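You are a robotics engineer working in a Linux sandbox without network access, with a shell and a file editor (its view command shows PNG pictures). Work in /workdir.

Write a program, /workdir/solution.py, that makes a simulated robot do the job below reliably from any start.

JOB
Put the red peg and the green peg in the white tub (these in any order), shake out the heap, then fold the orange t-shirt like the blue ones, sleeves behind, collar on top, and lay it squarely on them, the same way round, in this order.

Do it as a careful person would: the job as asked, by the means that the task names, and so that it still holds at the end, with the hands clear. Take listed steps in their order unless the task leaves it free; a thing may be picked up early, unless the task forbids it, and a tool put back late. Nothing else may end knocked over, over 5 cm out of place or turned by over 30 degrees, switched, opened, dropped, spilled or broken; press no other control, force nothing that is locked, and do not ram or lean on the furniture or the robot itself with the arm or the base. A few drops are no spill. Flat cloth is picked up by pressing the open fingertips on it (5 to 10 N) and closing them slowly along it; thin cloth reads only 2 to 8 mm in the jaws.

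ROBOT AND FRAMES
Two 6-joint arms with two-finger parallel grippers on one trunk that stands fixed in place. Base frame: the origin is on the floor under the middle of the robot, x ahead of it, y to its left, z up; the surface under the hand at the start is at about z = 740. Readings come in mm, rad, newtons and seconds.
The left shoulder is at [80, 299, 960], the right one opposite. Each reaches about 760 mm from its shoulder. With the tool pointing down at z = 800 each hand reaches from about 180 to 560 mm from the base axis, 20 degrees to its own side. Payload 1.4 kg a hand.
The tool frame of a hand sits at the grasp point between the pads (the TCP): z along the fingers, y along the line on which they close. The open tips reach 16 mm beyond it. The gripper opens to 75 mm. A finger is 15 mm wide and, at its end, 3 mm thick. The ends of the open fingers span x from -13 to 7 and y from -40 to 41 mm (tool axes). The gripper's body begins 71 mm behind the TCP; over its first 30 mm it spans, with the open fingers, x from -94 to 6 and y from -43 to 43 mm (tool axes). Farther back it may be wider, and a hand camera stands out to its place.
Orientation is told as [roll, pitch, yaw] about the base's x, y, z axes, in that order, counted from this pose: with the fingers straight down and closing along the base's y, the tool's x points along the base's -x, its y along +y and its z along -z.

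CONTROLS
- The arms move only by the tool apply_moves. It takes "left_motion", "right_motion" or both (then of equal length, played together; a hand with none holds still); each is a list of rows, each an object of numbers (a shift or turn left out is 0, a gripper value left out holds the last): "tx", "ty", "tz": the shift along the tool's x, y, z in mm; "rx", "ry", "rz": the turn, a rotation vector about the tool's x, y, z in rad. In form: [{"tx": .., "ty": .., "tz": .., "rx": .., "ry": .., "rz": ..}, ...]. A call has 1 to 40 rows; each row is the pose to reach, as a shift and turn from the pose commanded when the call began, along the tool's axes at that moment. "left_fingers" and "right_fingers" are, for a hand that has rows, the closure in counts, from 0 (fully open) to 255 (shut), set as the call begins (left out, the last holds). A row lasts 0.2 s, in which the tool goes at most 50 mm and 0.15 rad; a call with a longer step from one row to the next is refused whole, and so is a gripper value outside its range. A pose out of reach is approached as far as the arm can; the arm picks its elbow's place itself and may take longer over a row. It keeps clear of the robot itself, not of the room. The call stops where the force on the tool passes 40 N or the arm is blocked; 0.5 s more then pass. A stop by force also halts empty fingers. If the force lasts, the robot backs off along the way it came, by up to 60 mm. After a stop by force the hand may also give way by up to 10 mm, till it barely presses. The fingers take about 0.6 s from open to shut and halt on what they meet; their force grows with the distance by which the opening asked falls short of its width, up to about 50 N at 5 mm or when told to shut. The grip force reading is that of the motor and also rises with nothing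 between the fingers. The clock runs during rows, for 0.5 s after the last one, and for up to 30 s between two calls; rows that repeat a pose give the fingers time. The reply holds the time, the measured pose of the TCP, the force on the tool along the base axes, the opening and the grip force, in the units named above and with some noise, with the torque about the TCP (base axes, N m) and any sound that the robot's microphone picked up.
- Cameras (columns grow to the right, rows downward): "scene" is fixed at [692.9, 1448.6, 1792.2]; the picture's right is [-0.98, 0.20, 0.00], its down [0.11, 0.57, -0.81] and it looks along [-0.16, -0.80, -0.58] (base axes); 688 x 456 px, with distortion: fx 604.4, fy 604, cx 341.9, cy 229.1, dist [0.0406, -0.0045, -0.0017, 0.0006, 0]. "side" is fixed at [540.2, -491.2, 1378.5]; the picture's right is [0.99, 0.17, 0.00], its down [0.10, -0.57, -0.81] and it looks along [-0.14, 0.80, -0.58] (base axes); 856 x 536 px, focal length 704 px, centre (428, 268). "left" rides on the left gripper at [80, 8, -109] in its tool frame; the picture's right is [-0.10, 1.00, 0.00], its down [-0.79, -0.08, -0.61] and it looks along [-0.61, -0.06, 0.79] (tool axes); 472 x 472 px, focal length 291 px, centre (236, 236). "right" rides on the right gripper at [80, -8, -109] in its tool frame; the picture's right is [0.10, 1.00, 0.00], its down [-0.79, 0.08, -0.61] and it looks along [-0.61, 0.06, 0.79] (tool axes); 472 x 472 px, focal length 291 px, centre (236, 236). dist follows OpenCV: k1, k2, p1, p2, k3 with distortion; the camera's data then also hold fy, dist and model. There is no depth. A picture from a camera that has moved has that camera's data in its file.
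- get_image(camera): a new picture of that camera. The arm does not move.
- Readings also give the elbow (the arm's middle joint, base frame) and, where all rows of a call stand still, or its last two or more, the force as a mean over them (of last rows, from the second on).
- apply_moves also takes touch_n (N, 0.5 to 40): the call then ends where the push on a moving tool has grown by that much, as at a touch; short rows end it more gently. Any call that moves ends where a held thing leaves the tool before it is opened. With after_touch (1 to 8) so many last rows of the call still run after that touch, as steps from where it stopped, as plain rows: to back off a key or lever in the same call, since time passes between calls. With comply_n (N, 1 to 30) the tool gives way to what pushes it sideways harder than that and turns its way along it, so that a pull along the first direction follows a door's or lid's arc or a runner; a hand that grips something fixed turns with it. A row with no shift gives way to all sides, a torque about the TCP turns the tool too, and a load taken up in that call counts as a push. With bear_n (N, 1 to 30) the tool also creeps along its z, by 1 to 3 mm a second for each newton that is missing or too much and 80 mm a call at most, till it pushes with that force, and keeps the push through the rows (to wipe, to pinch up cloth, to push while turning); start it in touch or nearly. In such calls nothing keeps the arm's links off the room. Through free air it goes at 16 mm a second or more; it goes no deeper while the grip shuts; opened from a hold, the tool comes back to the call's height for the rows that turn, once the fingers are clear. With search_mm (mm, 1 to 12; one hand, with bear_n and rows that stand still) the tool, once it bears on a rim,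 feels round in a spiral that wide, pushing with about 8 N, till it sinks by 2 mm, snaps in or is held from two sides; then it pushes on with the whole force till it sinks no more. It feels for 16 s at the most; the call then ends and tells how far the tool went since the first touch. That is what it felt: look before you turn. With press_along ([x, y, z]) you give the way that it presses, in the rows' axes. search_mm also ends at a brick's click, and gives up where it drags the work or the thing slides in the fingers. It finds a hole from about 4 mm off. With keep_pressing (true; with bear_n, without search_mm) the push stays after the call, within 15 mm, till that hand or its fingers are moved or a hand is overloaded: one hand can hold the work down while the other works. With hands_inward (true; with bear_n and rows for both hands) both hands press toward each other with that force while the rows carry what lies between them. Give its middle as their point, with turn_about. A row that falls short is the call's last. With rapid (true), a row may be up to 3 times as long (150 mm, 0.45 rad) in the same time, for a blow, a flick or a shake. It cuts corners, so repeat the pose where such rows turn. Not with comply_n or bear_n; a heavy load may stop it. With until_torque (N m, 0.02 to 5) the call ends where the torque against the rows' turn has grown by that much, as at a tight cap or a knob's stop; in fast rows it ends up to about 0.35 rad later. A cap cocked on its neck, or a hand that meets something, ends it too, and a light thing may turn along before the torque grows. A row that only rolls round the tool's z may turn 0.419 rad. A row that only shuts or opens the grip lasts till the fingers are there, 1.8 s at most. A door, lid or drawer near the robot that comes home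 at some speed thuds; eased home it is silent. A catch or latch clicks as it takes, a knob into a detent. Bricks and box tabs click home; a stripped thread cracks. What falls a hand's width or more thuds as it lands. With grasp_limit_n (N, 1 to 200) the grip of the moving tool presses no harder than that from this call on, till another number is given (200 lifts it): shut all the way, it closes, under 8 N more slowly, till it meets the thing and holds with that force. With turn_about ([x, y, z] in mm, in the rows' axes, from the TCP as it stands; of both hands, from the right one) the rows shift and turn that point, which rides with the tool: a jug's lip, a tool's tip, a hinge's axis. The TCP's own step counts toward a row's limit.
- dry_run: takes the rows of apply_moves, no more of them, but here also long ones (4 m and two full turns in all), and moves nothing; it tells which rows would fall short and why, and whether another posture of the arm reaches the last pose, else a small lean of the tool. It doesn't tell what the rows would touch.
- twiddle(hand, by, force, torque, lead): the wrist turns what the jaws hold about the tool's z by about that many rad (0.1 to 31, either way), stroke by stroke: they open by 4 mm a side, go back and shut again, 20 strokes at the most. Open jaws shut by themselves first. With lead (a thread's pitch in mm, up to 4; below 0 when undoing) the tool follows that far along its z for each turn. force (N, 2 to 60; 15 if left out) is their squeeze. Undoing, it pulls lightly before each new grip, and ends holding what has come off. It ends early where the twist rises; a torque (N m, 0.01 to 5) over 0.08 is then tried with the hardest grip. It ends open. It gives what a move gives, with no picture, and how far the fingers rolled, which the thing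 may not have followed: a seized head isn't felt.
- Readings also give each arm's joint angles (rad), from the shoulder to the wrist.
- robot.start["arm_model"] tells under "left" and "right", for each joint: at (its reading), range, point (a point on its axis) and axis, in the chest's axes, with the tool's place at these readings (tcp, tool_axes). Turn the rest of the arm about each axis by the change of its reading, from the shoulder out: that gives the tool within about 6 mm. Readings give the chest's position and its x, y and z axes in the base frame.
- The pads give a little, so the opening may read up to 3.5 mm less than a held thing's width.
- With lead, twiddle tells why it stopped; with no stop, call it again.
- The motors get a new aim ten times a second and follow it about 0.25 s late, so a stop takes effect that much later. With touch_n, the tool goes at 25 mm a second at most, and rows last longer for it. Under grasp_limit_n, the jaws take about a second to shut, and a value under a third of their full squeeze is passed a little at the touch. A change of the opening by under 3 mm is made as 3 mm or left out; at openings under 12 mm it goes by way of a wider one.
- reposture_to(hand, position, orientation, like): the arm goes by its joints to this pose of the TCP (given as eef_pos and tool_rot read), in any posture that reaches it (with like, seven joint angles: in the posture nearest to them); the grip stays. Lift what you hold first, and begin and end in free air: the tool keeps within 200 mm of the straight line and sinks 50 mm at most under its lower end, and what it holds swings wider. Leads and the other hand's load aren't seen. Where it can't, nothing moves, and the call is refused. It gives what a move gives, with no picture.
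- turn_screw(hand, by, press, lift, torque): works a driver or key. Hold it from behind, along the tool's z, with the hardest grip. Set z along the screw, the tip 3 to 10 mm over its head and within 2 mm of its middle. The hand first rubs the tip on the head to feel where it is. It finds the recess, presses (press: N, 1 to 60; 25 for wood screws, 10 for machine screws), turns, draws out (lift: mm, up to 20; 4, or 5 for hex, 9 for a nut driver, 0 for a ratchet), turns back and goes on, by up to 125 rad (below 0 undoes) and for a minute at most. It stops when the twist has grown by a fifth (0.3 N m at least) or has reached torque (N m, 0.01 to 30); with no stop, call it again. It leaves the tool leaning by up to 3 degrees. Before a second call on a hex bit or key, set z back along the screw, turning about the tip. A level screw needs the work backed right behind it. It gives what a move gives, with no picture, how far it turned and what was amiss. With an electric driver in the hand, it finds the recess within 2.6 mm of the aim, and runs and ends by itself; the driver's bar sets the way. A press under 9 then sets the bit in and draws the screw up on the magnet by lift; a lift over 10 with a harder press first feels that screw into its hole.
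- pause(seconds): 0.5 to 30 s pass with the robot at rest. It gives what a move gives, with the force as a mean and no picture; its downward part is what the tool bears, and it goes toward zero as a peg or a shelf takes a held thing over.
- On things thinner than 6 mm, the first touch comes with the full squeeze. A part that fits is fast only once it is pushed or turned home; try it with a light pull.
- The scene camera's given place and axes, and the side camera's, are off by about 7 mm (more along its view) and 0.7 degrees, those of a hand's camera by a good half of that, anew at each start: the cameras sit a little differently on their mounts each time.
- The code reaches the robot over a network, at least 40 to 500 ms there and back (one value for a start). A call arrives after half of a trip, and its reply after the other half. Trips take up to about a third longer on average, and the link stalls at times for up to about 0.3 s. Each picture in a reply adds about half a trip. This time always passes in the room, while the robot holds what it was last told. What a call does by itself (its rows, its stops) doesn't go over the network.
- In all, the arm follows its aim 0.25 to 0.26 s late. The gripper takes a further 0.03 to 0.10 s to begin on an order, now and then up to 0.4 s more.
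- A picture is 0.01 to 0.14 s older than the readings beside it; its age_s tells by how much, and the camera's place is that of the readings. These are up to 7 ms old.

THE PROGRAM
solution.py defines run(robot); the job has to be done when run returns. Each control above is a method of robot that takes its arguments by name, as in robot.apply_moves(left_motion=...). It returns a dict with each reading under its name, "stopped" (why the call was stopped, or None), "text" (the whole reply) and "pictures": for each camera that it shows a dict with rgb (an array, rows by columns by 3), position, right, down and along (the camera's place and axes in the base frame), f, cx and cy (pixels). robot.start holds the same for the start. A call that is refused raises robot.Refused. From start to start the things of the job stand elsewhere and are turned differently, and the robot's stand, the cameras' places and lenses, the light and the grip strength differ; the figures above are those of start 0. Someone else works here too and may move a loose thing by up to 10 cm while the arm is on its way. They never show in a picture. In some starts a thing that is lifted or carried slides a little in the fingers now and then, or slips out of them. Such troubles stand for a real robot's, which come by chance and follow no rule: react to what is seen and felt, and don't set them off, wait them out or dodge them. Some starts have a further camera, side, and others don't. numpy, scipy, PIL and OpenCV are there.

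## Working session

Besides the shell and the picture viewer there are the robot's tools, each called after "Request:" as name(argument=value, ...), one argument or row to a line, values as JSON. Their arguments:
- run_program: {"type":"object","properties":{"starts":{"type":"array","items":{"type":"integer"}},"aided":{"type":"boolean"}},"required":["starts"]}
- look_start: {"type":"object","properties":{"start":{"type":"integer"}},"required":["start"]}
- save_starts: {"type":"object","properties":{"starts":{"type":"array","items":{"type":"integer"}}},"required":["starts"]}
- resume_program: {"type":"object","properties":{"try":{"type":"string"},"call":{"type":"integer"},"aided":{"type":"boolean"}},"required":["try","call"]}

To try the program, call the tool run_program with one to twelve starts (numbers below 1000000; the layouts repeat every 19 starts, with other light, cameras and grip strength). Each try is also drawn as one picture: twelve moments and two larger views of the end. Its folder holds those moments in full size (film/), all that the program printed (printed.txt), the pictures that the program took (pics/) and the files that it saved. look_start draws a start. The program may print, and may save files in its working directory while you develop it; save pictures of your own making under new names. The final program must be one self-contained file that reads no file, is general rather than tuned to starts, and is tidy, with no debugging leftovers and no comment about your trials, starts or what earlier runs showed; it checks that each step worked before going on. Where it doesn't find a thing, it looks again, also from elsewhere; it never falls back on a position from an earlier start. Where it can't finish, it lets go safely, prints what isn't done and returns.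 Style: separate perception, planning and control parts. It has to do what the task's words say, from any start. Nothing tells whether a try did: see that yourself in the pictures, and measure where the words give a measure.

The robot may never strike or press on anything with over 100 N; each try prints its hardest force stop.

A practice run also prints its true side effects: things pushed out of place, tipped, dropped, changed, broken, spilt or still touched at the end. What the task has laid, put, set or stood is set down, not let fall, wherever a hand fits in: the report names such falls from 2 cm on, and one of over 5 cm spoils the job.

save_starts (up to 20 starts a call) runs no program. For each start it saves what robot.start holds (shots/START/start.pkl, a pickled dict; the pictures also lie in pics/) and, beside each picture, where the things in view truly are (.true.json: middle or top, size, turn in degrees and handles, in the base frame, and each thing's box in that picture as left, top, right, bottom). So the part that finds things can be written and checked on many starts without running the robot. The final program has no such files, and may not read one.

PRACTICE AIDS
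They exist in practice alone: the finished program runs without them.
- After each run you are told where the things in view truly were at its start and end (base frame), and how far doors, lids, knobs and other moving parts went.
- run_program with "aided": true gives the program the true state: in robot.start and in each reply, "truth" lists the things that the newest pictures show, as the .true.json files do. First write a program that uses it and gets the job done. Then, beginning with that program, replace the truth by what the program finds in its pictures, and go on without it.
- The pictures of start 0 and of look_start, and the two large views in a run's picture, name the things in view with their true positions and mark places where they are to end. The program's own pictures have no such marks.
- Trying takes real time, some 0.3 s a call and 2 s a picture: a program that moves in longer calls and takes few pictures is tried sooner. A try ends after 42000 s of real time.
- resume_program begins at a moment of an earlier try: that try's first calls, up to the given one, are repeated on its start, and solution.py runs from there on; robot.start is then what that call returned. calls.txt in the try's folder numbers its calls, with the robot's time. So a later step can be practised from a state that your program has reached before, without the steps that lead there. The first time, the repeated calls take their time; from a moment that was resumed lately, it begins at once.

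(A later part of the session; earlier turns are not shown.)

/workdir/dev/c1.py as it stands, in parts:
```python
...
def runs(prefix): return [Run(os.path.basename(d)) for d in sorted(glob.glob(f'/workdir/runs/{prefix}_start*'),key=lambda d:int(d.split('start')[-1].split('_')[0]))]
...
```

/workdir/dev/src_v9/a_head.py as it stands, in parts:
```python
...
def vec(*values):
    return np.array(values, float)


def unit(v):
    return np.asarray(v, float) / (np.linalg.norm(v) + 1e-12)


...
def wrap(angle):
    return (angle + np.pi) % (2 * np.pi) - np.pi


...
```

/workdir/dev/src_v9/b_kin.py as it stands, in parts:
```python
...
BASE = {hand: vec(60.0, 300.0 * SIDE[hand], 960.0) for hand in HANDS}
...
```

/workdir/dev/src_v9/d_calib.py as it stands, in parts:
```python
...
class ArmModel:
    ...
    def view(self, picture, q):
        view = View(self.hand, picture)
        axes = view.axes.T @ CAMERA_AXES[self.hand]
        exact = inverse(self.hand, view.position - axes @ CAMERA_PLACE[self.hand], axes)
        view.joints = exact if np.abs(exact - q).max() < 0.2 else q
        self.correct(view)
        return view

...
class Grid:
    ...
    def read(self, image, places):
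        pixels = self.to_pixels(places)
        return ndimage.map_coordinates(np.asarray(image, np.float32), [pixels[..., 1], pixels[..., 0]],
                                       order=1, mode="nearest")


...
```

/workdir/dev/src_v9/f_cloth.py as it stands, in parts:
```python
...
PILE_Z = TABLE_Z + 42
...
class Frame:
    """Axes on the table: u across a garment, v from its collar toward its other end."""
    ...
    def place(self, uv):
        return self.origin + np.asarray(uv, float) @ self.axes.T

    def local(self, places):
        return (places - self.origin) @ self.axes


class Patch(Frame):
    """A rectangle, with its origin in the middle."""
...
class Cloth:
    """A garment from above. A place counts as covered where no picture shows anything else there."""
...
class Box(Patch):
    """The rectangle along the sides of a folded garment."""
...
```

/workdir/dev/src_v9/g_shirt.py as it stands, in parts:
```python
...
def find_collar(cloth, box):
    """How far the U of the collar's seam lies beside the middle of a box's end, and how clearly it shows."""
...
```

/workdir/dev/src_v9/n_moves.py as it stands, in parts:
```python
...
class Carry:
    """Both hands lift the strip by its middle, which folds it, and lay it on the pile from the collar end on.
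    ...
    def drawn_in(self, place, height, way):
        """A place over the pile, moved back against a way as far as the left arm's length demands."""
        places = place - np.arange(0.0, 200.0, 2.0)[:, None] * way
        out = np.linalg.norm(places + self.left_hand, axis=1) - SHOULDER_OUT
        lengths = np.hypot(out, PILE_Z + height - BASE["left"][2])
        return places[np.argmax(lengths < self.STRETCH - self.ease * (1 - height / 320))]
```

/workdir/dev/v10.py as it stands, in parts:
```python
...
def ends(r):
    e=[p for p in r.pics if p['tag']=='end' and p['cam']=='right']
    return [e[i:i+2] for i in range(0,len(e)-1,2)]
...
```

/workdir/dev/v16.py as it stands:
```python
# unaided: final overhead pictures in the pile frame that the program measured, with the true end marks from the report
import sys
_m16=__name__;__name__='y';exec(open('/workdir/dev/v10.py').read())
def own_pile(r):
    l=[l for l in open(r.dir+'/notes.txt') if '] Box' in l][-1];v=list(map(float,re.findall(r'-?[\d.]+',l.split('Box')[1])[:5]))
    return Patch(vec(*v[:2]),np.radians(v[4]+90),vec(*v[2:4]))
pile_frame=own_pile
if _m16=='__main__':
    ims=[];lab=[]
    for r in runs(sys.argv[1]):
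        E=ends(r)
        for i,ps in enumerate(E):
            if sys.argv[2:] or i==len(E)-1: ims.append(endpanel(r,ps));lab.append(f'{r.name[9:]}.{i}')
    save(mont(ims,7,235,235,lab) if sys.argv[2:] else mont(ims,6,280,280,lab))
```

```bash
cd /workdir && cat > dev/t80.py <<'EOF'
# edges of every inspected packet in the pile's frame
import sys
A=sys.argv[1:];__name__='z';exec(open('/workdir/dev/v16.py').read())
rows=[]
for r in [r for a in A for r in runs(a)]:
    f=own_pile(r);E=ends(r);ENDS=re.findall(r'END (.*)',open(r.dir+'/notes.txt').read())
    for i,ps in enumerate(E):
        try: c=Cloth([r.view(p) for p in ps],z=PILE_Z+11)
        except Exception as e: print(r.name,e);continue
        uv=f.local(c.outline);lo,hi=np.percentile(uv,[1,99],axis=0);b=Box(c,f.collar_heading)
        row=[lo[0]+94.5,hi[0]-94.5,-lo[1]-114.5,hi[1]-114.5,find_collar(c,b)[0],np.degrees(wrap(b.angle-f.angle))]
        n=int(r.name[9:])
        print('%3d.%d L%-2d'%(n,i,n%19),'r%4.0f'%np.linalg.norm(f.middle-BASE['left'][:2]),'ulo %4.0f uhi %4.0f collar-out %4.0f fold-out %4.0f col %4.0f turn %4.0f'%tuple(row),ENDS[i],'*'*(i==len(E)-1))
        rows.append(row)
print(np.round(np.median(rows,0)),np.round(np.std(rows,0)))
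EOF
python3 dev/t80.py 041 042
```

```text
133.0 L0  r 818 ulo  -15 uhi   -4 collar-out    3 fold-out   -3 col  -22 turn    3 e0.65 s0.45 o0.41 c0.75 m0.90 f0.43 h0.32 
133.1 L0  r 818 ulo    0 uhi   -7 collar-out    5 fold-out    1 col    6 turn   -3 e0.21 s0.24 o0.25 c0.61 m0.24 f0.38 h0.26 *
134.0 L1  r 823 ulo    5 uhi   22 collar-out    8 fold-out    8 col    6 turn   -3 e0.81 s0.52 o0.27 c0.74 m0.24 f0.44 h0.50 
134.1 L1  r 823 ulo   11 uhi   21 collar-out    3 fold-out   -0 col    6 turn   -2 e0.81 s0.29 o0.26 c0.83 m0.24 f0.39 h0.61 
134.2 L1  r 823 ulo    6 uhi   16 collar-out  -18 fold-out   15 col  -15 turn   10 e0.74 s0.39 o0.33 c1.19 m0.60 f0.41 h0.65 
134.3 L1  r 823 ulo   21 uhi   16 collar-out  -11 fold-out   10 col    9 turn    4 e0.78 s0.26 o0.39 c1.03 m0.42 f0.43 h0.66 
134.4 L1  r 823 ulo    2 uhi   14 collar-out    4 fold-out    1 col   32 turn   -3 e0.51 s0.35 o0.26 c0.72 m1.26 f0.41 h0.47 
134.5 L1  r 823 ulo   16 uhi   11 collar-out    7 fold-out    2 col  -10 turn    0 e0.71 s0.36 o0.29 c0.65 m0.72 f0.43 h0.40 *
135.0 L2  r 804 ulo  -16 uhi  -14 collar-out    4 fold-out    3 col   -8 turn   -4 e0.74 s0.33 o0.36 c0.81 m0.30 f0.39 h0.35 
135.1 L2  r 804 ulo    1 uhi   -2 collar-out    5 fold-out   -1 col  -15 turn   -1 e0.22 s0.17 o0.28 c0.54 m0.72 f0.38 h0.39 *
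136.0 L3  r 827 ulo    2 uhi   -3 collar-out   -1 fold-out    6 col  -14 turn    2 e0.21 s0.16 o0.32 c0.53 m0.54 f0.37 h0.57 *
137.0 L4  r 789 ulo  -15 uhi   -6 collar-out    2 fold-out   -8 col   -2 turn   -2 e0.53 s0.27 o0.42 c0.62 m0.06 f0.38 h0.40 *
138.0 L5  r 806 ulo    9 uhi   12 collar-out   -8 fold-out   14 col   10 turn    9 e0.53 s0.19 o0.23 c0.95 m0.42 f0.37 h0.69 
138.1 L5  r 806 ulo   -7 uhi    5 collar-out    2 fold-out    3 col  -12 turn    2 e0.36 s0.55 o0.56 c0.84 m0.48 f0.37 h0.73 
138.2 L5  r 806 ulo   -6 uhi    6 collar-out    5 fold-out    0 col    4 turn    2 e0.30 s0.55 o0.25 c0.70 m0.06 f0.39 h0.53 *
140.0 L7  r 787 ulo  -13 uhi   -6 collar-out   17 fold-out   -3 col    6 turn   -1 e0.64 s0.47 o0.40 c0.68 m0.24 f0.39 h0.44 *
143.0 L10 r 792 ulo  -14 uhi    8 collar-out   -2 fold-out    5 col   30 turn    2 e0.50 s0.85 o0.48 c1.07 m1.32 f0.38 h0.68 
143.1 L10 r 792 ulo   -8 uhi    0 collar-out   13 fold-out    0 col   -4 turn   -3 e0.45 s0.39 o0.33 c0.68 m0.18 f0.39 h0.30 *
144.0 L11 r 848 ulo   12 uhi    7 collar-out   -5 fold-out   11 col    9 turn   -2 e0.45 s0.22 o0.33 c0.64 m0.36 f0.39 h0.25 *
145.0 L12 r 817 ulo    3 uhi    1 collar-out  -12 fold-out   11 col  -16 turn    6 e0.50 s0.05 o0.33 c1.00 m0.66 f0.40 h0.52 *
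148.0 L15 r 741 ulo  -19 uhi   22 collar-out    9 fold-out   11 col   32 turn    5 e0.82 s1.50 o0.62 c1.19 m1.26 f0.66 h0.73 
148.1 L15 r 741 ulo  -24 uhi    7 collar-out    5 fold-out   -1 col    6 turn    4 e0.89 s1.13 o0.67 c0.99 m0.24 f0.39 h0.57 
148.2 L15 r 741 ulo   -2 uhi    1 collar-out    8 fold-out   -5 col    8 turn    0 e0.28 s0.06 o0.47 c0.67 m0.30 f0.36 h0.54 *
151.0 L18 r 769 ulo   -3 uhi   -8 collar-out    4 fold-out   -6 col  -20 turn   -2 e0.51 s0.49 o0.16 c0.39 m0.78 f0.40 h0.42 
151.1 L18 r 769 ulo   -5 uhi   -9 collar-out   11 fold-out   -6 col   27 turn   -6 e0.48 s0.37 o0.25 c0.76 m0.96 f0.40 h0.40 
151.2 L18 r 769 ulo   18 uhi   15 collar-out   10 fold-out   -5 col   15 turn    1 e0.81 s0.24 o0.37 c0.61 m0.60 f0.40 h0.44 
151.3 L18 r 769 ulo    7 uhi    2 collar-out    8 fold-out   -5 col   10 turn   -1 e0.37 s0.38 o0.23 c0.52 m0.42 f0.38 h0.47 *
139.0 L6  r 786 ulo  -13 uhi    3 collar-out   -1 fold-out   -3 col  -45 turn   -4 e0.55 s0.73 o0.40 c0.73 m1.80 f0.43 h0.20 
139.1 L6  r 786 ulo   -5 uhi   13 collar-out   12 fold-out   -5 col   16 turn   -7 e0.61 s0.83 o0.41 c0.95 m0.66 f0.74 h0.46 
139.2 L6  r 786 ulo   -9 uhi   -3 collar-out   15 fold-out   -7 col   20 turn   -1 e0.50 s0.38 o0.50 c0.82 m0.72 f0.40 h0.14 *
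141.0 L8  r 794 ulo   -4 uhi   11 collar-out    8 fold-out   -8 col   20 turn    2 e0.47 s0.64 o0.25 c0.61 m0.78 f0.37 h0.50 *
142.0 L9  r 778 ulo   -8 uhi    6 collar-out    6 fold-out   11 col   40 turn   -4 e0.43 s0.71 o0.24 c0.95 m1.62 f0.93 h0.85 
142.1 L9  r 778 ulo   -9 uhi   -2 collar-out    5 fold-out    0 col   -8 turn   -2 e0.40 s0.33 o0.27 c0.57 m0.30 f0.39 h0.52 *
146.0 L13 r 821 ulo   -6 uhi   -4 collar-out   -4 fold-out    3 col    0 turn   -4 e0.28 s0.15 o0.33 c0.76 m0.00 f0.43 h0.61 *
147.0 L14 r 766 ulo  -10 uhi    2 collar-out    8 fold-out   -4 col   20 turn    0 e0.44 s0.56 o0.35 c0.60 m0.78 f0.36 h0.37 *
149.0 L16 r 782 ulo   -4 uhi    2 collar-out    8 fold-out   -4 col   -6 turn    1 e0.31 s0.28 o0.43 c0.63 m0.12 f0.41 h0.37 *
150.0 L17 r 781 ulo  -12 uhi    2 collar-out    4 fold-out    4 col    8 turn   -4 e0.49 s0.60 o0.65 c1.03 m0.24 f0.36 h0.68 
150.1 L17 r 781 ulo  -10 uhi   -5 collar-out   11 fold-out   -8 col  -16 turn   -2 e0.52 s0.25 o0.28 c0.55 m0.66 f0.40 h0.34 *
153.0 L1  r 822 ulo    4 uhi   11 collar-out   14 fold-out   -5 col   10 turn    0 e0.54 s0.36 o0.42 c0.67 m0.42 f0.39 h0.43 *
154.0 L2  r 805 ulo   -9 uhi   15 collar-out   -0 fold-out    8 col   12 turn    4 e0.62 s1.10 o0.55 c0.91 m0.42 f0.37 h0.48 
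154.1 L2  r 805 ulo  -21 uhi   -5 collar-out   -6 fold-out    7 col   -9 turn   -7 e0.92 s0.78 o0.38 c1.13 m0.36 f0.37 h0.32 
154.2 L2  r 805 ulo  -14 uhi  -12 collar-out    3 fold-out    1 col    4 turn   -4 e0.63 s0.22 o0.35 c0.86 m0.18 f0.37 h0.64 
154.3 L2  r 805 ulo    2 uhi   -7 collar-out    1 fold-out   -0 col    0 turn    1 e0.24 s0.25 o0.20 c0.56 m0.00 f0.38 h0.72 *
159.0 L7  r 789 ulo    6 uhi    7 collar-out    3 fold-out   -4 col  -15 turn    2 e0.31 s0.16 o0.32 c0.58 m0.60 f0.40 h0.37 *
163.0 L11 r 850 ulo  -16 uhi   13 collar-out    7 fold-out   11 col    3 turn  -10 e0.63 s1.23 o0.58 c1.02 m0.12 f0.37 h0.44 
163.1 L11 r 850 ulo   -6 uhi   10 collar-out   -1 fold-out    8 col   10 turn   -2 e0.41 s0.65 o0.67 c0.86 m0.42 f0.37 h0.45 
163.2 L11 r 850 ulo   16 uhi   19 collar-out   -6 fold-out   20 col    9 turn    2 e0.82 s0.61 o0.37 c0.65 m0.36 f0.38 h0.47 
163.3 L11 r 850 ulo   12 uhi   14 collar-out   -7 fold-out   12 col    2 turn    5 e0.62 s0.18 o0.24 c0.71 m0.06 f0.36 h0.46 *
164.0 L12 r 817 ulo    1 uhi   -7 collar-out    1 fold-out    6 col  -22 turn    0 e0.27 s0.30 o0.27 c0.48 m0.96 f0.40 h0.58 
164.1 L12 r 817 ulo   16 uhi   12 collar-out    2 fold-out   -2 col   -2 turn    1 e0.62 s0.12 o0.30 c0.71 m0.12 f0.48 h0.65 *
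[-5.  4.  4.  0.  5. -0.] [11.  9.  7.  7. 16.  4.]
```

```bash
cd /workdir && cat > dev/t81.py <<'EOF'
import sys,glob
src=''.join(open(f).read() for f in sorted(glob.glob('/workdir/src/*.py')));exec(src)
P={0:(511,-384,27),1:(498,-395,-24),2:(463,-398,29),3:(488,-408,17),4:(464,-376,-14),5:(488,-384,30),6:(464,-371,8),7:(494,-361,-15),8:(482,-372,9),9:(476,-356,6),10:(471,-379,-5),11:(492,-432,16),12:(482,-401,-6),13:(482,-403,18),14:(475,-344,0),15:(458,-326,-17),16:(465,-371,-6),17:(456,-375,0),18:(459,-356,-21)}
for k,(x,y,h) in sorted(P.items(),key=lambda e:np.hypot(e[1][0]-80,e[1][1]-299)):
    pile=Patch(vec(x,y),np.radians(h+90),vec(189,229));c=Carry(Frame(vec(472,0),np.radians(128)),65,pile,0)
    out=unit(pile.place((0,-60))+c.left_hand)
    print(k,'r %.0f swing %.0f'%(np.linalg.norm(pile.middle-BASE['left'][:2]),c.swing),[pile.local(c.drawn_in(pile.place((0,v)),hh,out)).round().tolist() for v,hh in((-53,157),(22,99),(66,50),(86,22))])
EOF
python3 dev/t81.py
```

```text
15 r 742 swing 0 [[-0.0, -53.0], [0.0, 22.0], [-0.0, 66.0], [-0.0, 86.0]]
14 r 766 swing 0 [[0.0, -53.0], [-0.0, 22.0], [-0.0, 66.0], [-0.0, 86.0]]
18 r 768 swing 76 [[-0.0, -53.0], [0.0, 22.0], [0.0, 66.0], [0.0, 86.0]]
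9 r 777 swing 0 [[0.0, -53.0], [0.0, 22.0], [-0.0, 66.0], [-0.0, 86.0]]
17 r 783 swing 60 [[0.0, -53.0], [-0.0, 22.0], [-0.0, 66.0], [-0.0, 86.0]]
6 r 783 swing 0 [[-0.0, -53.0], [-0.0, 22.0], [0.0, 66.0], [0.0, 86.0]]
16 r 784 swing 64 [[-0.0, -53.0], [-0.0, 22.0], [0.0, 66.0], [0.0, 86.0]]
4 r 788 swing 96 [[0.0, -53.0], [-0.0, 22.0], [-0.0, 66.0], [0.0, 86.0]]
7 r 791 swing 112 [[2.0, -50.0], [-0.0, 22.0], [-0.0, 66.0], [0.0, 86.0]]
8 r 794 swing 60 [[0.0, -53.0], [0.0, 22.0], [0.0, 66.0], [0.0, 86.0]]
10 r 794 swing 84 [[0.0, -53.0], [-0.0, 22.0], [-0.0, 66.0], [-0.0, 86.0]]
2 r 806 swing 0 [[-0.0, -53.0], [0.0, 22.0], [0.0, 66.0], [-0.0, 86.0]]
5 r 807 swing 0 [[0.0, -53.0], [-0.0, 22.0], [-0.0, 66.0], [-0.0, 86.0]]
12 r 818 swing 140 [[12.0, -42.0], [-0.0, 22.0], [0.0, 66.0], [0.0, 86.0]]
0 r 819 swing 0 [[-0.0, -53.0], [0.0, 22.0], [-0.0, 66.0], [-0.0, 86.0]]
13 r 820 swing 60 [[-0.0, -53.0], [0.0, 22.0], [-0.0, 66.0], [0.0, 86.0]]
1 r 822 swing 145 [[21.0, -12.0], [0.0, 22.0], [-0.0, 66.0], [-0.0, 86.0]]
3 r 827 swing 64 [[-0.0, -53.0], [-0.0, 22.0], [0.0, 66.0], [0.0, 86.0]]
11 r 850 swing 116 [[15.0, -48.0], [-0.0, 22.0], [-0.0, 66.0], [0.0, 86.0]]
```

```bash
cd /workdir && cat src/*.py > solution.py && python3 -m py_compile solution.py && (python3 -m pyflakes solution.py 2>&1 | head) ; grep -nE "open\(|pickle|truth|print\(|start [0-9]|trial|TUNE" solution.py; awk 'length>120' solution.py | wc -l; cat src/e_things.py src/f_cloth.py
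```

```text
python3.13: No module named pyflakes
2056:            print(f"Not done: {'; '.join(name for name, _ in steps[index:])} ({trouble}).")
2058:    print("Done.")
0


# ---------------------------------------------------------------- perception: pegs and tub
TUB_RADIUS, TUB_HEIGHT, TUB_FLOOR = 60.0, 45.0, 4.0


def find_peg(views, colour):
    """The middle and heading of a peg, from the picture that shows it nearest."""
    found = []
    for view in views:
        for hull in whole_things(view, getattr(view.colours(), colour), TABLE_Z + 9, (600, 4500)):
            m = cv2.moments(hull)
            heading = np.arctan2(2 * m["mu11"], m["mu20"] - m["mu02"]) / 2
            frame = flat_turn(heading)
            low, high = (hull @ frame).min(0), (hull @ frame).max(0)
            if 55 < high[0] - low[0] < 115 and high[1] - low[1] < 52:
                middle = frame @ (low + high) / 2
                found.append((np.linalg.norm(view.position - vec(*middle, TABLE_Z)), Spot(middle, heading)))
    return min(found, key=lambda entry: entry[0])[1] if found else None


def find_tub(views):
    """The plain white disc that has table around it, from the picture that shows it best."""
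    grid = Grid((200, 780), (-100, 680), 2.0, TABLE_Z + TUB_HEIGHT)
    radius = np.hypot(*np.mgrid[-38:39, -38:39]) * grid.step
    inside, ring = radius < TUB_RADIUS, (radius > TUB_RADIUS) & (radius < TUB_RADIUS + 14)

    def share(mask, kernel):
        return cv2.filter2D(mask, -1, (kernel / kernel.sum()).astype(np.float32), borderType=cv2.BORDER_CONSTANT)

    best, found = 0.0, None
    for view in views:
        colours, free = view.colours(), ~view.hidden
        pegs = grow(colours.red | colours.green, 3)
        pale = colours.grey & (colours.light > 70) & ~pegs
        tint = np.clip(colours.rg, -0.3, 0.06) * ~pegs
        patterned = (np.abs(tint - blur(tint, 3) / (blur(~pegs, 3) + 1e-6)) > 0.03) & ~pegs
        layers = (free, pale, pegs, colours.wood & ~pale, patterned)
        seen, *inner, wood, pattern = (view.sample(mask & free, grid.points) for mask in layers)
        shown = share(seen, inside)
        white, pegged, pattern = (share(mask, inside) / (shown + 0.02) for mask in (*inner, pattern))
        framed = share(wood, ring) / (share(seen, ring) + 0.02)
        likely = (shown > 0.85) & (white > 0.45) & (white + pegged > 0.75) & (pattern < 0.11) & (framed > 0.6)
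        score = (2 * (white + pegged) + framed) * likely
        if score.max() > best:
            _, best, _, pixel = cv2.minMaxLoc(score)
            found = Spot(grid.to_table(pixel), 0.0)
    return found


# ---------------------------------------------------------------- perception: outlines of garments
PILE_Z = TABLE_Z + 42
COLLAR_RISE, ROUNDED_SIDES = 22.0, 14.0


class Frame:
    """Axes on the table: u across a garment, v from its collar toward its other end."""

    def __init__(self, origin, angle):
        self.origin, self.angle, self.axes = origin, angle, flat_turn(angle)
        self.collar_heading = angle - np.pi / 2

    def place(self, uv):
        return self.origin + np.asarray(uv, float) @ self.axes.T

    def local(self, places):
        return (places - self.origin) @ self.axes


class Patch(Frame):
    """A rectangle, with its origin in the middle."""

    def __init__(self, middle, angle, size):
        super().__init__(middle, angle)
        self.middle, self.size = middle, size

    def corners(self):
        return self.place(self.size / 2 * np.array(list(itertools.product((-1, 1), repeat=2))))

    def outside(self, places):
        """How far places lie beyond its sides; negative inside."""
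        return (np.abs(self.local(places)) - self.size / 2).max(-1)


class Cloth:
    """A garment from above. A place counts as covered where no picture shows anything else there."""

    def __init__(self, views, blue=False, z=TABLE_Z + 5):
        self.grid = grid = Grid((120, 900), (-640, 500), 2.0, z)
        self.views, self.z = views, z
        marks = np.zeros((*grid.shape, 4), bool)
        for view in views:
            colours = view.colours()
            fabric = colours.blue if blue else colours.orange | colours.yellow
            foreign = ~fabric & (colours.rg < -0.04) & (colours.light > 45)
            gripper = grow(view.hidden, 14) & grow(colours.light < 75, 3)
            layers = np.dstack([fabric, ~fabric & colours.clear & ~gripper, colours.yellow, foreign & ~gripper])
            marks |= view.sample(layers & ~view.hidden[..., None], grid.points) > 0.5
        shown, bare, printed, foreign = np.moveaxis(marks, -1, 0)
        parts = blobs(shrink(grow(shrink(shown & ~bare, 1), 3), 2), 1000)
        if not parts:
            raise Trouble("the blue pile is not in view" if blue else "the orange t-shirt is not in view")
        self.outline = grid.to_table(outline_of(parts[0]))
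        self.mask = grid.fill(self.outline)
        self.soft = blur(self.mask, 2)
        self.area = self.mask.sum() * grid.step ** 2
        self.places = grid.to_table(pixels_of(self.mask))
        self.middle = self.places.mean(0)
        self.outline_seen = float(grid.read(grow(bare, 3), self.outline).mean())
        prints = blobs(grow(printed & shrink(self.mask, 2), 4), 250)
        self.print_place = grid.to_table(pixels_of(prints[0] & printed).mean(0)) if prints else None
        self.near_things = grow(shrink(foreign & ~self.mask, 2), 22)

    def covers(self, places):
        return self.grid.read(self.mask, places) > 0.5

    def is_clear(self, places):
        """Whether pinches there keep off other things."""
        return self.grid.read(self.near_things, places) < 0.5

    def extent(self, frame, u):
        """Where the cloth begins and ends along a line of the frame."""
        across, along = frame.local(self.places).T
        along = along[np.abs(across - u) < 6]
        return (along.min(), along.max()) if len(along) else (0.0, 0.0)

    def tip_at(self, place):
        """A place on the outline, with the heading in which the cloth sticks out there."""
        return Spot(place, heading_of(place - self.places[np.linalg.norm(self.places - place, axis=1) < 45].mean(0)))

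    def farthest_from(self, place):
        return self.tip_at(self.outline[np.linalg.norm(self.outline - place, axis=1).argmax()])

    def corners(self):
        """The outline's corners, each with the share of its surroundings that is cloth; the sharpest first."""
        shares = self.grid.read((blur(self.mask, 5) + blur(self.mask, 12)) / 2, self.outline)
        found = []
        while shares.min() < 0.43:
            place = self.outline[shares.argmin()]
            found.append((self.tip_at(place), float(shares.min())))
            shares[np.linalg.norm(self.outline - place, axis=1) < 50] = 1
        return found

    def near_side(self):
        """The straight line that fits the side toward the robot: a place on it and the heading into the cloth."""
        headings = np.radians(np.arange(-30.0, 31.0, 2.0))
        ways = np.stack([np.cos(headings), np.sin(headings)])
        levels = np.percentile(self.places[::7] @ ways, 2.5, axis=0) - 5
        best = (self.middle @ ways - levels).argmin()
        return Spot(ways[:, best] * levels[best], headings[best])


class Box(Patch):
    """The rectangle along the sides of a folded garment."""

    def __init__(self, cloth, collar_heading):
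        angles = collar_heading + np.pi / 2 + np.radians(np.arange(-30.0, 30.1, 0.5))
        turned = cloth.outline @ flat_turn(angles)
        low, high = np.percentile(turned, [8, 92], axis=1)
        inside = np.minimum(np.abs(turned - low[:, None]), np.abs(turned - high[:, None])).min(-1)
        best = np.minimum(inside, 12).mean(1).argmin()
        low[best, 1] = np.percentile(turned[best, :, 1], 1.5)
        super().__init__(flat_turn(angles[best]) @ (low[best] + high[best]) / 2, angles[best], high[best] - low[best])
        self.overhang = self.outside(cloth.outline).max()
        self.filled = cloth.area / self.size.prod()


def find_pile(views):
    """The pile's top. Its collar end is the one that the neckline and the sloping shoulders leave emptier."""
    try:
        cloth = Cloth(views, blue=True, z=PILE_Z - 6)
    except Trouble:
        return None
    _, (width, length), degrees = cv2.minAreaRect(cloth.outline.astype(np.float32))
    box = Box(cloth, np.radians(degrees + 90 * (length > width)))
    if cloth.outline_seen < 0.85 or box.size.min() < 140 or box.size.max() > 290:
        return None
    v = box.local(cloth.places)[:, 1]
    if (v < v.min() + 16).sum() > (v > v.max() - 16).sum():
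        box = Box(cloth, box.collar_heading + np.pi)
    return Patch(box.place((0, -COLLAR_RISE / 2)), box.angle, box.size + (ROUNDED_SIDES, COLLAR_RISE - 4))
```

```bash
cd /workdir && cat src/b_kin.py src/c_view.py; grep -n "TABLE_Z =\|PILE_Z" src/c_view.py src/d_calib.py
```

```text
# ---------------------------------------------------------------- arm geometry (all of it takes stacks of poses)
BASE = {hand: vec(60.0, 300.0 * SIDE[hand], 960.0) for hand in HANDS}
SHOULDER_OUT, UPPER_ARM, FOREARM, FOREARM_RISE, WRIST_LINK = 20.0, 264.0, 245.0, 60.0, 74.0
WRIST_TO_TCP = vec(44.0, 0.0, 166.3)
TOOL_AHEAD = np.array([[0.0, 0.0, 1.0], [0.0, 1.0, 0.0], [-1.0, 0.0, 0.0]])
JOINT_LOW = vec(-2.58, -1.535, 0.42, -1.535, 0.035, -2.059)
JOINT_HIGH = vec(3.01, 2.059, 3.054, 1.535, 3.106, 2.059)
ARM_RADII = (45, 45, 45, 48, 56, 48, 45, 45, 45, 45, 45, 36, 42)
ELBOW_ROOM = np.r_[[10] * 8, [7] * 2, [0] * 15]
HAND_SPHERES = np.array([[-3, -18, 0, 16], [-3, 18, 0, 16], [-12, -26, -42, 24], [-12, 26, -42, 24],
                         [-20, -22, -85, 30], [-20, 22, -85, 30], [-68, -22, -85, 30], [-68, 22, -85, 30],
                         [-44, 0, -125, 34], [25, 0, -125, 14], [55, 0, -120, 14], [85, 0, -115, 22]], float)


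def rot(axis, angles):
    matrix = np.zeros(np.shape(angles) + (3, 3))
    i, j = (axis + 1) % 3, (axis + 2) % 3
    matrix[..., axis, axis] = 1
    matrix[..., i, i] = matrix[..., j, j] = np.cos(angles)
    matrix[..., j, i] = np.sin(angles)
    matrix[..., i, j] = -matrix[..., j, i]
    return matrix


def flat_turn(angles):
    return rot(2, angles)[..., :2, :2]


def attitude(jaw, lean=0.0, tilt=0.0):
    """Tool axes: the jaws close along a line with the heading jaw that rises by tilt; the fingers lean about it."""
    return rot(2, jaw - np.pi / 2) @ rot(0, tilt) @ rot(1, -lean) @ TOOL_DOWN


def links(hand, q):
    """The shoulder, elbow, wrist bend, wrist centre, wrist motor and TCP, and the tool's axes."""
    s = SIDE[hand]
    q = np.moveaxis(q, -1, 0)
    heading = rot(2, -s * q[0])
    fore = heading @ rot(1, q[1] + q[2] - np.pi / 2)
    last = fore @ rot(1, q[3])
    axes = last @ rot(2, s * (q[4] - np.pi / 2)) @ rot(0, -s * q[5]) @ TOOL_AHEAD
    shoulder = BASE[hand] + heading[..., 0] * SHOULDER_OUT
    elbow = shoulder + (heading @ rot(1, q[1]))[..., 2] * UPPER_ARM
    bend = elbow + fore @ vec(FOREARM, 0, FOREARM_RISE)
    wrist = bend + last[..., 0] * WRIST_LINK
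    return (shoulder, elbow, bend, wrist, wrist + last[..., 2] * 70, wrist + axes @ WRIST_TO_TCP), axes


def forward(hand, q):
    points, axes = links(hand, q)
    return points[-1], axes


def inverse(hand, pos, axes):
    """Joint angles for a tool pose; they hold NaN where the wrist lies beyond the arm's length."""
    s = SIDE[hand]
    x, y, z = np.moveaxis(pos - axes @ WRIST_TO_TCP - BASE[hand], -1, 0)
    heading = np.arctan2(y, x)
    local = rot(2, -heading) @ axes @ TOOL_AHEAD.T
    pitch = np.arctan2(-local[..., 2, 0], local[..., 0, 0])
    swing = np.arcsin(np.clip(local[..., 1, 0], -1, 1))
    roll = np.arctan2(-local[..., 1, 2], local[..., 1, 1])
    out = np.hypot(x, y) - SHOULDER_OUT - WRIST_LINK * np.cos(pitch)
    rise = z + WRIST_LINK * np.sin(pitch)
    fore = np.hypot(FOREARM, FOREARM_RISE)
    cos_bend = (out ** 2 + rise ** 2 - UPPER_ARM ** 2 - fore ** 2) / (2 * UPPER_ARM * fore)
    bend = np.arccos(np.where(np.abs(cos_bend) > 1, np.nan, cos_bend))
    shoulder = np.arctan2(out, rise) - np.arctan2(fore * np.sin(bend), UPPER_ARM + fore * cos_bend)
    elbow = bend + np.arctan2(FOREARM_RISE, FOREARM)
    return np.stack([-s * heading, shoulder, elbow, pitch - shoulder - elbow + np.pi / 2,
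                     np.pi / 2 + s * swing, -s * roll], -1)


def joint_room(q):
    """How far the nearest joint is from its stop, in rad; negative out of reach."""
    return np.nan_to_num(np.minimum(q - JOINT_LOW, JOINT_HIGH - q).min(-1), nan=-1.0)


def hull_spheres(hand, q):
    """Centres and radii of spheres that enclose the arm, from the shoulder outward."""
    (shoulder, elbow, bend, wrist, motor, tcp), axes = links(hand, q)
    chain = [*np.linspace(shoulder, elbow, 5), *(np.linspace(elbow, bend, 6)[1:] + 15 * UP), bend, wrist, motor]
    gripper = tcp[..., None, :] + HAND_SPHERES[:, :3] @ np.swapaxes(axes, -1, -2)
    return np.concatenate([np.stack(chain, -2), gripper], -2), np.r_[ARM_RADII, HAND_SPHERES[:, 3]]


def arm_gap(q_left, q_right):
    (a, radii), (b, _) = hull_spheres("left", q_left), hull_spheres("right", q_right)
    radii = radii + ELBOW_ROOM
    squares = (a ** 2).sum(-1)[..., None] + (b ** 2).sum(-1)[..., None, :] - 2 * a @ np.swapaxes(b, -1, -2)
    return (np.sqrt(np.abs(squares)) - radii[:, None] - radii).min((-1, -2))


# ---------------------------------------------------------------- perception: pictures
TABLE_Z = 740.0


def disc(radius):
    return cv2.getStructuringElement(cv2.MORPH_ELLIPSE, (2 * radius + 1, 2 * radius + 1))


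def grow(mask, radius):
    return cv2.dilate(mask.astype(np.uint8), disc(radius)) > 0


def shrink(mask, radius):
    return cv2.erode(mask.astype(np.uint8), disc(radius)) > 0


def blur(image, sigma):
    return cv2.GaussianBlur(image.astype(np.float32), (0, 0), sigma)


def blobs(mask, least=1):
    """The connected parts of a mask, largest first."""
    _, labels, stats, _ = cv2.connectedComponentsWithStats(mask.astype(np.uint8))
    order = np.argsort(-stats[1:, cv2.CC_STAT_AREA])[:12] + 1
    return [labels == i for i in order if stats[i, cv2.CC_STAT_AREA] >= least]


def pixels_of(mask):
    return np.argwhere(mask)[:, ::-1].astype(float)


def log_ratios(rgb):
    return -np.diff(np.log(rgb + 4.0), axis=-1)


class View:
    """A picture with its camera. The rows of axes are the picture's right, down and along."""

    def __init__(self, camera, picture):
        self.camera = camera
        self.rgb = np.asarray(picture["rgb"], np.uint8)
        self.position = np.array(picture["position"], float)
        u, _, vt = np.linalg.svd(np.array([picture[k] for k in ("right", "down", "along")], float))
        self.axes = u @ vt
        self.focal = vec(picture["f"], picture.get("fy", picture["f"]))
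        self.centre = vec(picture["cx"], picture["cy"]) - 0.5
        self.dist = None if picture.get("dist") is None else np.array(picture["dist"], float)
        self.hidden, self.cast = np.zeros(self.rgb.shape[:2], bool), np.zeros(2)

    def project(self, points):
        local = (np.asarray(points) - self.position) @ self.axes.T
        xy = local[..., :2] / np.maximum(local[..., 2:], 1e-3)
        if self.dist is not None:
            k1, k2, p1, p2, k3 = self.dist[:5]
            x, y = np.clip(xy[..., 0], -3, 3), np.clip(xy[..., 1], -3, 3)
            r2 = np.minimum(x * x + y * y, 1.5)
            gain = 1 + r2 * (k1 + r2 * (k2 + r2 * k3))
            xy = np.stack([x * gain + 2 * p1 * x * y + p2 * (r2 + 2 * x * x),
                           y * gain + p1 * (r2 + 2 * y * y) + 2 * p2 * x * y], -1)
        return np.clip(xy * self.focal + self.centre, -1e4, 1e4)

    def local_rays(self, pixels):
        xy = (np.asarray(pixels, float) - self.centre) / self.focal
        if self.dist is not None:
            xy = cv2.undistortPoints(xy.reshape(-1, 1, 2), np.eye(3), self.dist).reshape(xy.shape)
        return np.concatenate([xy, np.ones_like(xy[..., :1])], -1)

    def on_level(self, pixels, z):
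        rays = self.local_rays(pixels) @ self.axes
        return self.position + rays * ((z - self.position[2]) / np.minimum(rays[..., 2:], -1e-3))

    def sample(self, image, points):
        """The values of a picture-sized array where a 2-d array of points shows."""
        uv = self.project(points).astype(np.float32)
        return cv2.remap(image.astype(np.float32), uv[..., 0], uv[..., 1], cv2.INTER_LINEAR)

    def hide(self, centres, radii):
        """Marks as hidden what lies behind some spheres."""
        mask = self.hidden.astype(np.uint8)
        depths = (centres - self.position) @ self.axes[2]
        for pixel, radius, depth in zip(self.project(centres), radii, depths):
            if depth > 2 * radius:
                cv2.circle(mask, pixel.astype(int).tolist(), int(self.focal[0] * radius / depth), 1, -1)
        self.hidden = mask > 0

    def colours(self):
        return Colours(self.rgb, self.cast)


class Colours:
    """Colour classes from log ratios of the channels, less the camera's cast. Clear is neither dark nor overexposed."""

    def __init__(self, rgb, cast):
        smooth = blur(rgb, 0.8)
        tinted = np.clip((252 - smooth.min(-1, keepdims=True)) / 25, 0, 1)
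        rg, gb = np.moveaxis(log_ratios(smooth) - tinted * cast, -1, 0)
        self.rg, self.gb, self.light = rg, gb, smooth.max(-1)
        lit = self.light > 28
        self.red = (rg > 0.55) & (gb < 0.42 * rg) & lit
        self.orange = (rg > np.interp(smooth[..., 1], (100, 170), (0.41, 0.28))) & (gb > 0.3 * rg) & lit
        self.yellow = (gb > 0.25 + np.maximum(rg, 0)) & (rg > -0.09) & (self.light > 60)
        self.clear = (self.light > 25) & ~((smooth[..., 0] > 240) & (rg > 0.08))
        self.green = ndimage.binary_propagation((rg < -0.3) & (gb > 0.46) & lit, mask=(rg < -0.25) & (gb > 0.33) & lit)
        self.blue = (rg < -0.16) & (gb < -0.12) & (self.light > 15)
        self.wood = (rg > 0.05) & (rg < 0.33) & (gb > 0.11) & (gb < 0.48) & (self.light > 45)
        self.grey = (np.abs(rg) < 0.14) & (np.abs(gb) < 0.14)
src/c_view.py:4:TABLE_Z = 740.0
```

Request:
run_program(
  starts=[165,166,167,168,169,170,171,172,173,174,175,176],
)

```text
start 165: the program ran to its end; ended at 831 s after 334 calls; force stops 0; side effects: none; picture: runs/043_start165/film.png
truly, at the start (base frame, mm): red peg middle [514.0, 254.0, 748.0], turned -90.0 degrees; peg tub top [515.0, 442.0, 744.0], turned -87.0 degrees; green peg middle [571.0, 282.0, 748.0], turned -76.0 degrees; orange t-shirt middle [572.0, -1.0, 770.0], its own corners (two of the hem, then the upper outer ends) [[580.0, -72.0, 742.0], [574.0, -17.0, 741.0], [674.0, 35.0, 741.0], [497.0, -61.0, 741.0]], the middle of its top edge [599.0, 84.0, 745.0], 20% lying open; white tub middle [515.0, 442.0, 763.0], turned -87.0 degrees
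truly, at the end (base frame, mm): red peg middle [509.0, 464.0, 753.0], turned 27.0 degrees; peg tub top [516.0, 454.0, 744.0], turned -84.0 degrees; green peg middle [523.0, 437.0, 752.0], turned -163.0 degrees; orange t-shirt middle [473.0, -409.0, 795.0], its own corners (two of the hem, then the upper outer ends) [[560.0, -319.0, 783.0], [573.0, -435.0, 789.0], [530.0, -363.0, 793.0], [511.0, -387.0, 786.0]], the middle of its top edge [576.0, -381.0, 784.0], 26% lying open
Done.

start 166: the program ran to its end; ended at 216 s after 104 calls; force stops 0; side effects: none; picture: runs/043_start166/film.png
truly, at the start (base frame, mm): red peg middle [498.0, 325.0, 748.0], turned -91.0 degrees; peg tub top [505.0, 463.0, 744.0], turned -82.0 degrees; green peg middle [554.0, 306.0, 748.0], turned -99.0 degrees; orange t-shirt middle [598.0, 31.0, 770.0], its own corners (two of the hem, then the upper outer ends) [[590.0, 102.0, 742.0], [596.0, 47.0, 741.0], [496.0, -5.0, 741.0], [673.0, 91.0, 741.0]], the middle of its top edge [571.0, -54.0, 745.0], 20% lying open; white tub middle [505.0, 463.0, 763.0], turned -82.0 degrees; folded blue t-shirt middle [477.0, -338.0, 771.0], turned -91.0 degrees; folded blue t-shirt middle [488.0, -348.0, 750.0], turned -93.0 degrees
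truly, at the end (base frame, mm): red peg middle [502.0, 491.0, 752.0], turned -159.0 degrees; peg tub top [507.0, 470.0, 744.0], turned -80.0 degrees; green peg middle [512.0, 458.0, 752.0], turned 21.0 degrees; orange t-shirt middle [480.0, -341.0, 794.0], its own corners (two of the hem, then the upper outer ends) [[550.0, -282.0, 783.0], [552.0, -407.0, 790.0], [535.0, -297.0, 803.0], [519.0, -359.0, 790.0]], the middle of its top edge [593.0, -347.0, 777.0], 29% lying open
Done.

start 167: the program ran to its end; ended at 385 s after 158 calls; force stops 0; side effects: none; picture: runs/043_start167/film.png
truly, at the start (base frame, mm): red peg middle [508.0, 320.0, 748.0], turned -87.0 degrees; peg tub top [486.0, 467.0, 744.0], turned -117.0 degrees; green peg middle [576.0, 317.0, 748.0], turned -100.0 degrees; orange t-shirt middle [598.0, 41.0, 769.0], its own corners (two of the hem, then the upper outer ends) [[635.0, 25.0, 741.0], [584.0, 22.0, 741.0], [483.0, 22.0, 741.0], [639.0, 100.0, 741.0]], the middle of its top edge [576.0, 33.0, 789.0], 20% lying open; white tub middle [486.0, 467.0, 763.0], turned -117.0 degrees; folded blue t-shirt middle [462.0, -321.0, 771.0], turned -105.0 degrees; folded blue t-shirt middle [469.0, -332.0, 750.0], turned -107.0 degrees
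truly, at the end (base frame, mm): red peg middle [482.0, 483.0, 752.0], turned 21.0 degrees; peg tub top [487.0, 469.0, 744.0], turned -115.0 degrees; green peg middle [492.0, 456.0, 752.0], turned 13.0 degrees; orange t-shirt middle [462.0, -321.0, 795.0], its own corners (two of the hem, then the upper outer ends) [[538.0, -267.0, 785.0], [515.0, -391.0, 789.0], [543.0, -285.0, 795.0], [481.0, -367.0, 793.0]], the middle of its top edge [576.0, -333.0, 785.0], 28% lying open
Done.

start 168: the program ran to its end; ended at 216 s after 113 calls; force stops 0; side effects: none; picture: runs/043_start168/film.png
truly, at the start (base frame, mm): red peg middle [471.0, 288.0, 748.0], turned -51.0 degrees; peg tub top [497.0, 441.0, 744.0], turned -87.0 degrees; green peg middle [549.0, 259.0, 748.0], turned -97.0 degrees; orange t-shirt middle [588.0, -9.0, 767.0], its own corners (two of the hem, then the upper outer ends) [[572.0, 22.0, 745.0], [567.0, -5.0, 741.0], [499.0, -69.0, 741.0], [684.0, 14.0, 742.0]], the middle of its top edge [600.0, -54.0, 743.0], 22% lying open; white tub middle [497.0, 441.0, 763.0], turned -87.0 degrees
truly, at the end (base frame, mm): red peg middle [487.0, 460.0, 752.0], turned 29.0 degrees; peg tub top [500.0, 445.0, 744.0], turned -88.0 degrees; green peg middle [504.0, 430.0, 752.0], turned 18.0 degrees; orange t-shirt middle [463.0, -377.0, 794.0], its own corners (two of the hem, then the upper outer ends) [[566.0, -356.0, 793.0], [531.0, -440.0, 792.0], [526.0, -345.0, 802.0], [504.0, -379.0, 787.0]], the middle of its top edge [577.0, -396.0, 781.0], 29% lying open
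Done.

start 169: the program ran to its end; ended at 426 s after 178 calls; force stops 0; side effects: none; picture: runs/043_start169/film.png
truly, at the start (base frame, mm): red peg middle [485.0, 289.0, 748.0], turned -94.0 degrees; peg tub top [541.0, 414.0, 744.0], turned -93.0 degrees; green peg middle [537.0, 273.0, 748.0], turned -102.0 degrees; orange t-shirt middle [588.0, -9.0, 767.0], its own corners (two of the hem, then the upper outer ends) [[572.0, 22.0, 745.0], [567.0, -5.0, 741.0], [499.0, -69.0, 741.0], [684.0, 14.0, 742.0]], the middle of its top edge [600.0, -54.0, 743.0], 22% lying open; white tub middle [541.0, 414.0, 763.0], turned -93.0 degrees
truly, at the end (base frame, mm): red peg middle [525.0, 432.0, 752.0], turned -161.0 degrees; peg tub top [533.0, 415.0, 744.0], turned -94.0 degrees; green peg middle [530.0, 403.0, 752.0], turned -167.0 degrees; orange t-shirt middle [455.0, -383.0, 795.0], its own corners (two of the hem, then the upper outer ends) [[553.0, -374.0, 784.0], [533.0, -444.0, 790.0], [511.0, -335.0, 805.0], [497.0, -383.0, 788.0]], the middle of its top edge [566.0, -387.0, 783.0], 27% lying open
Done.

start 170: the program ran to its end; ended at 443 s after 165 calls; force stops 0; side effects: none; picture: runs/043_start170/film.png
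truly, at the start (base frame, mm): red peg middle [488.0, 308.0, 748.0], turned -76.0 degrees; peg tub top [492.0, 474.0, 744.0], turned -82.0 degrees; green peg middle [565.0, 319.0, 748.0], turned -105.0 degrees; orange t-shirt middle [582.0, 39.0, 767.0], its own corners (two of the hem, then the upper outer ends) [[598.0, 8.0, 745.0], [603.0, 35.0, 741.0], [671.0, 99.0, 741.0], [486.0, 16.0, 742.0]], the middle of its top edge [570.0, 84.0, 743.0], 22% lying open; white tub middle [492.0, 474.0, 763.0], turned -82.0 degrees
truly, at the end (base frame, mm): red peg middle [482.0, 494.0, 752.0], turned 27.0 degrees; peg tub top [492.0, 477.0, 744.0], turned -80.0 degrees; green peg middle [497.0, 465.0, 752.0], turned 22.0 degrees; orange t-shirt middle [454.0, -356.0, 796.0], its own corners (two of the hem, then the upper outer ends) [[531.0, -325.0, 783.0], [514.0, -443.0, 791.0], [526.0, -324.0, 802.0], [510.0, -361.0, 796.0]], the middle of its top edge [536.0, -396.0, 783.0], 26% lying open
Done.

start 171: the program ran to its end; ended at 215 s after 106 calls; force stops 0; side effects: none; picture: runs/043_start171/film.png
truly, at the start (base frame, mm): red peg middle [489.0, 261.0, 748.0], turned -97.0 degrees; peg tub top [537.0, 406.0, 744.0], turned -81.0 degrees; green peg middle [546.0, 273.0, 748.0], turned -96.0 degrees; orange t-shirt middle [582.0, -11.0, 767.0], its own corners (two of the hem, then the upper outer ends) [[598.0, -42.0, 745.0], [603.0, -15.0, 741.0], [671.0, 49.0, 741.0], [486.0, -34.0, 742.0]], the middle of its top edge [570.0, 34.0, 743.0], 22% lying open; white tub middle [537.0, 406.0, 763.0], turned -81.0 degrees
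truly, at the end (base frame, mm): red peg middle [533.0, 426.0, 752.0], turned -170.0 degrees; peg tub top [537.0, 406.0, 744.0], turned -81.0 degrees; green peg middle [538.0, 395.0, 752.0], turned 11.0 degrees; orange t-shirt middle [509.0, -391.0, 793.0], its own corners (two of the hem, then the upper outer ends) [[555.0, -289.0, 789.0], [589.0, -365.0, 792.0], [541.0, -319.0, 792.0], [576.0, -416.0, 801.0]], the middle of its top edge [606.0, -331.0, 783.0], 29% lying open
Done.

start 172: the program ran to its end; ended at 990 s after 398 calls; force stops 0; side effects: none; picture: runs/043_start172/film.png
truly, at the start (base frame, mm): red peg middle [465.0, 284.0, 748.0], turned -111.0 degrees; peg tub top [515.0, 426.0, 744.0], turned -75.0 degrees; green peg middle [572.0, 292.0, 748.0], turned -123.0 degrees; orange t-shirt middle [598.0, -9.0, 769.0], its own corners (two of the hem, then the upper outer ends) [[635.0, -25.0, 741.0], [584.0, -28.0, 741.0], [483.0, -28.0, 741.0], [639.0, 50.0, 741.0]], the middle of its top edge [576.0, -17.0, 789.0], 20% lying open; white tub middle [515.0, 426.0, 763.0], turned -75.0 degrees
truly, at the end (base frame, mm): red peg middle [513.0, 447.0, 752.0], turned -163.0 degrees; peg tub top [515.0, 425.0, 744.0], turned -76.0 degrees; green peg middle [522.0, 412.0, 752.0], turned -162.0 degrees; orange t-shirt middle [481.0, -375.0, 795.0], its own corners (two of the hem, then the upper outer ends) [[576.0, -368.0, 786.0], [520.0, -449.0, 783.0], [556.0, -373.0, 792.0], [499.0, -430.0, 800.0]], the middle of its top edge [596.0, -404.0, 785.0], 28% lying open
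Done.

start 173: the program ran to its end; ended at 940 s after 374 calls; force stops 0; side effects: none; picture: runs/043_start173/film.png
truly, at the start (base frame, mm): red peg middle [479.0, 268.0, 748.0], turned -103.0 degrees; peg tub top [539.0, 408.0, 744.0], turned -84.0 degrees; green peg middle [537.0, 265.0, 748.0], turned -89.0 degrees; orange t-shirt middle [572.0, -11.0, 769.0], its own corners (two of the hem, then the upper outer ends) [[535.0, 5.0, 741.0], [586.0, 8.0, 741.0], [687.0, 8.0, 741.0], [531.0, -70.0, 741.0]], the middle of its top edge [594.0, -3.0, 789.0], 20% lying open; white tub middle [539.0, 408.0, 763.0], turned -84.0 degrees
truly, at the end (base frame, mm): red peg middle [532.0, 432.0, 752.0], turned -156.0 degrees; peg tub top [537.0, 409.0, 744.0], turned -84.0 degrees; green peg middle [538.0, 398.0, 752.0], turned -169.0 degrees; orange t-shirt middle [450.0, -401.0, 795.0], its own corners (two of the hem, then the upper outer ends) [[507.0, -290.0, 791.0], [552.0, -405.0, 785.0], [500.0, -339.0, 789.0], [495.0, -397.0, 797.0]], the middle of its top edge [533.0, -338.0, 787.0], 27% lying open
Done.

start 174: the program ran to its end; ended at 928 s after 364 calls; force stops 0; side effects: none; picture: runs/043_start174/film.png
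truly, at the start (base frame, mm): red peg middle [504.0, 269.0, 748.0], turned -95.0 degrees; peg tub top [525.0, 423.0, 744.0], turned -68.0 degrees; green peg middle [572.0, 278.0, 748.0], turned -69.0 degrees; orange t-shirt middle [572.0, -1.0, 770.0], its own corners (two of the hem, then the upper outer ends) [[580.0, -72.0, 742.0], [574.0, -17.0, 741.0], [674.0, 35.0, 741.0], [497.0, -61.0, 741.0]], the middle of its top edge [599.0, 84.0, 745.0], 20% lying open; white tub middle [525.0, 423.0, 763.0], turned -68.0 degrees
truly, at the end (base frame, mm): red peg middle [524.0, 447.0, 752.0], turned -162.0 degrees; peg tub top [529.0, 425.0, 744.0], turned -69.0 degrees; green peg middle [530.0, 415.0, 752.0], turned -166.0 degrees; orange t-shirt middle [476.0, -415.0, 795.0], its own corners (two of the hem, then the upper outer ends) [[524.0, -337.0, 786.0], [579.0, -431.0, 792.0], [503.0, -365.0, 794.0], [539.0, -439.0, 799.0]], the middle of its top edge [578.0, -393.0, 783.0], 27% lying open
Done.

start 175: the program ran to its end; ended at 375 s after 145 calls; force stops 0; side effects: none; picture: runs/043_start175/film.png
truly, at the start (base frame, mm): red peg middle [479.0, 275.0, 748.0], turned -105.0 degrees; peg tub top [507.0, 416.0, 744.0], turned -59.0 degrees; green peg middle [548.0, 275.0, 748.0], turned -57.0 degrees; orange t-shirt middle [598.0, -9.0, 769.0], its own corners (two of the hem, then the upper outer ends) [[635.0, -25.0, 741.0], [584.0, -28.0, 741.0], [483.0, -28.0, 741.0], [639.0, 50.0, 741.0]], the middle of its top edge [576.0, -17.0, 789.0], 20% lying open; white tub middle [507.0, 416.0, 763.0], turned -59.0 degrees; folded blue t-shirt middle [464.0, -374.0, 771.0], turned -103.0 degrees
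truly, at the end (base frame, mm): red peg middle [510.0, 440.0, 752.0], turned -166.0 degrees; peg tub top [512.0, 419.0, 744.0], turned -58.0 degrees; green peg middle [513.0, 405.0, 752.0], turned 17.0 degrees; orange t-shirt middle [469.0, -379.0, 794.0], its own corners (two of the hem, then the upper outer ends) [[565.0, -347.0, 783.0], [520.0, -463.0, 783.0], [545.0, -369.0, 801.0], [526.0, -385.0, 787.0]], the middle of its top edge [576.0, -408.0, 775.0], 29% lying open
Done.

start 176: the program ran to its end; ended at 1467 s after 578 calls; force stops 0; side effects: none; picture: runs/043_start176/film.png
truly, at the start (base frame, mm): red peg middle [486.0, 298.0, 748.0], turned -76.0 degrees; peg tub top [520.0, 434.0, 744.0], turned -95.0 degrees; green peg middle [558.0, 270.0, 748.0], turned -116.0 degrees; orange t-shirt middle [588.0, -9.0, 767.0], its own corners (two of the hem, then the upper outer ends) [[572.0, 22.0, 745.0], [567.0, -5.0, 741.0], [499.0, -69.0, 741.0], [684.0, 14.0, 742.0]], the middle of its top edge [600.0, -54.0, 743.0], 22% lying open; white tub middle [520.0, 434.0, 763.0], turned -95.0 degrees
truly, at the end (base frame, mm): red peg middle [509.0, 456.0, 752.0], turned 18.0 degrees; peg tub top [521.0, 435.0, 744.0], turned -94.0 degrees; green peg middle [521.0, 425.0, 752.0], turned 16.0 degrees; orange t-shirt middle [482.0, -369.0, 794.0], its own corners (two of the hem, then the upper outer ends) [[510.0, -294.0, 791.0], [564.0, -387.0, 786.0], [514.0, -346.0, 784.0], [562.0, -363.0, 792.0]], the middle of its top edge [577.0, -300.0, 779.0], 30% lying open
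Done.
```

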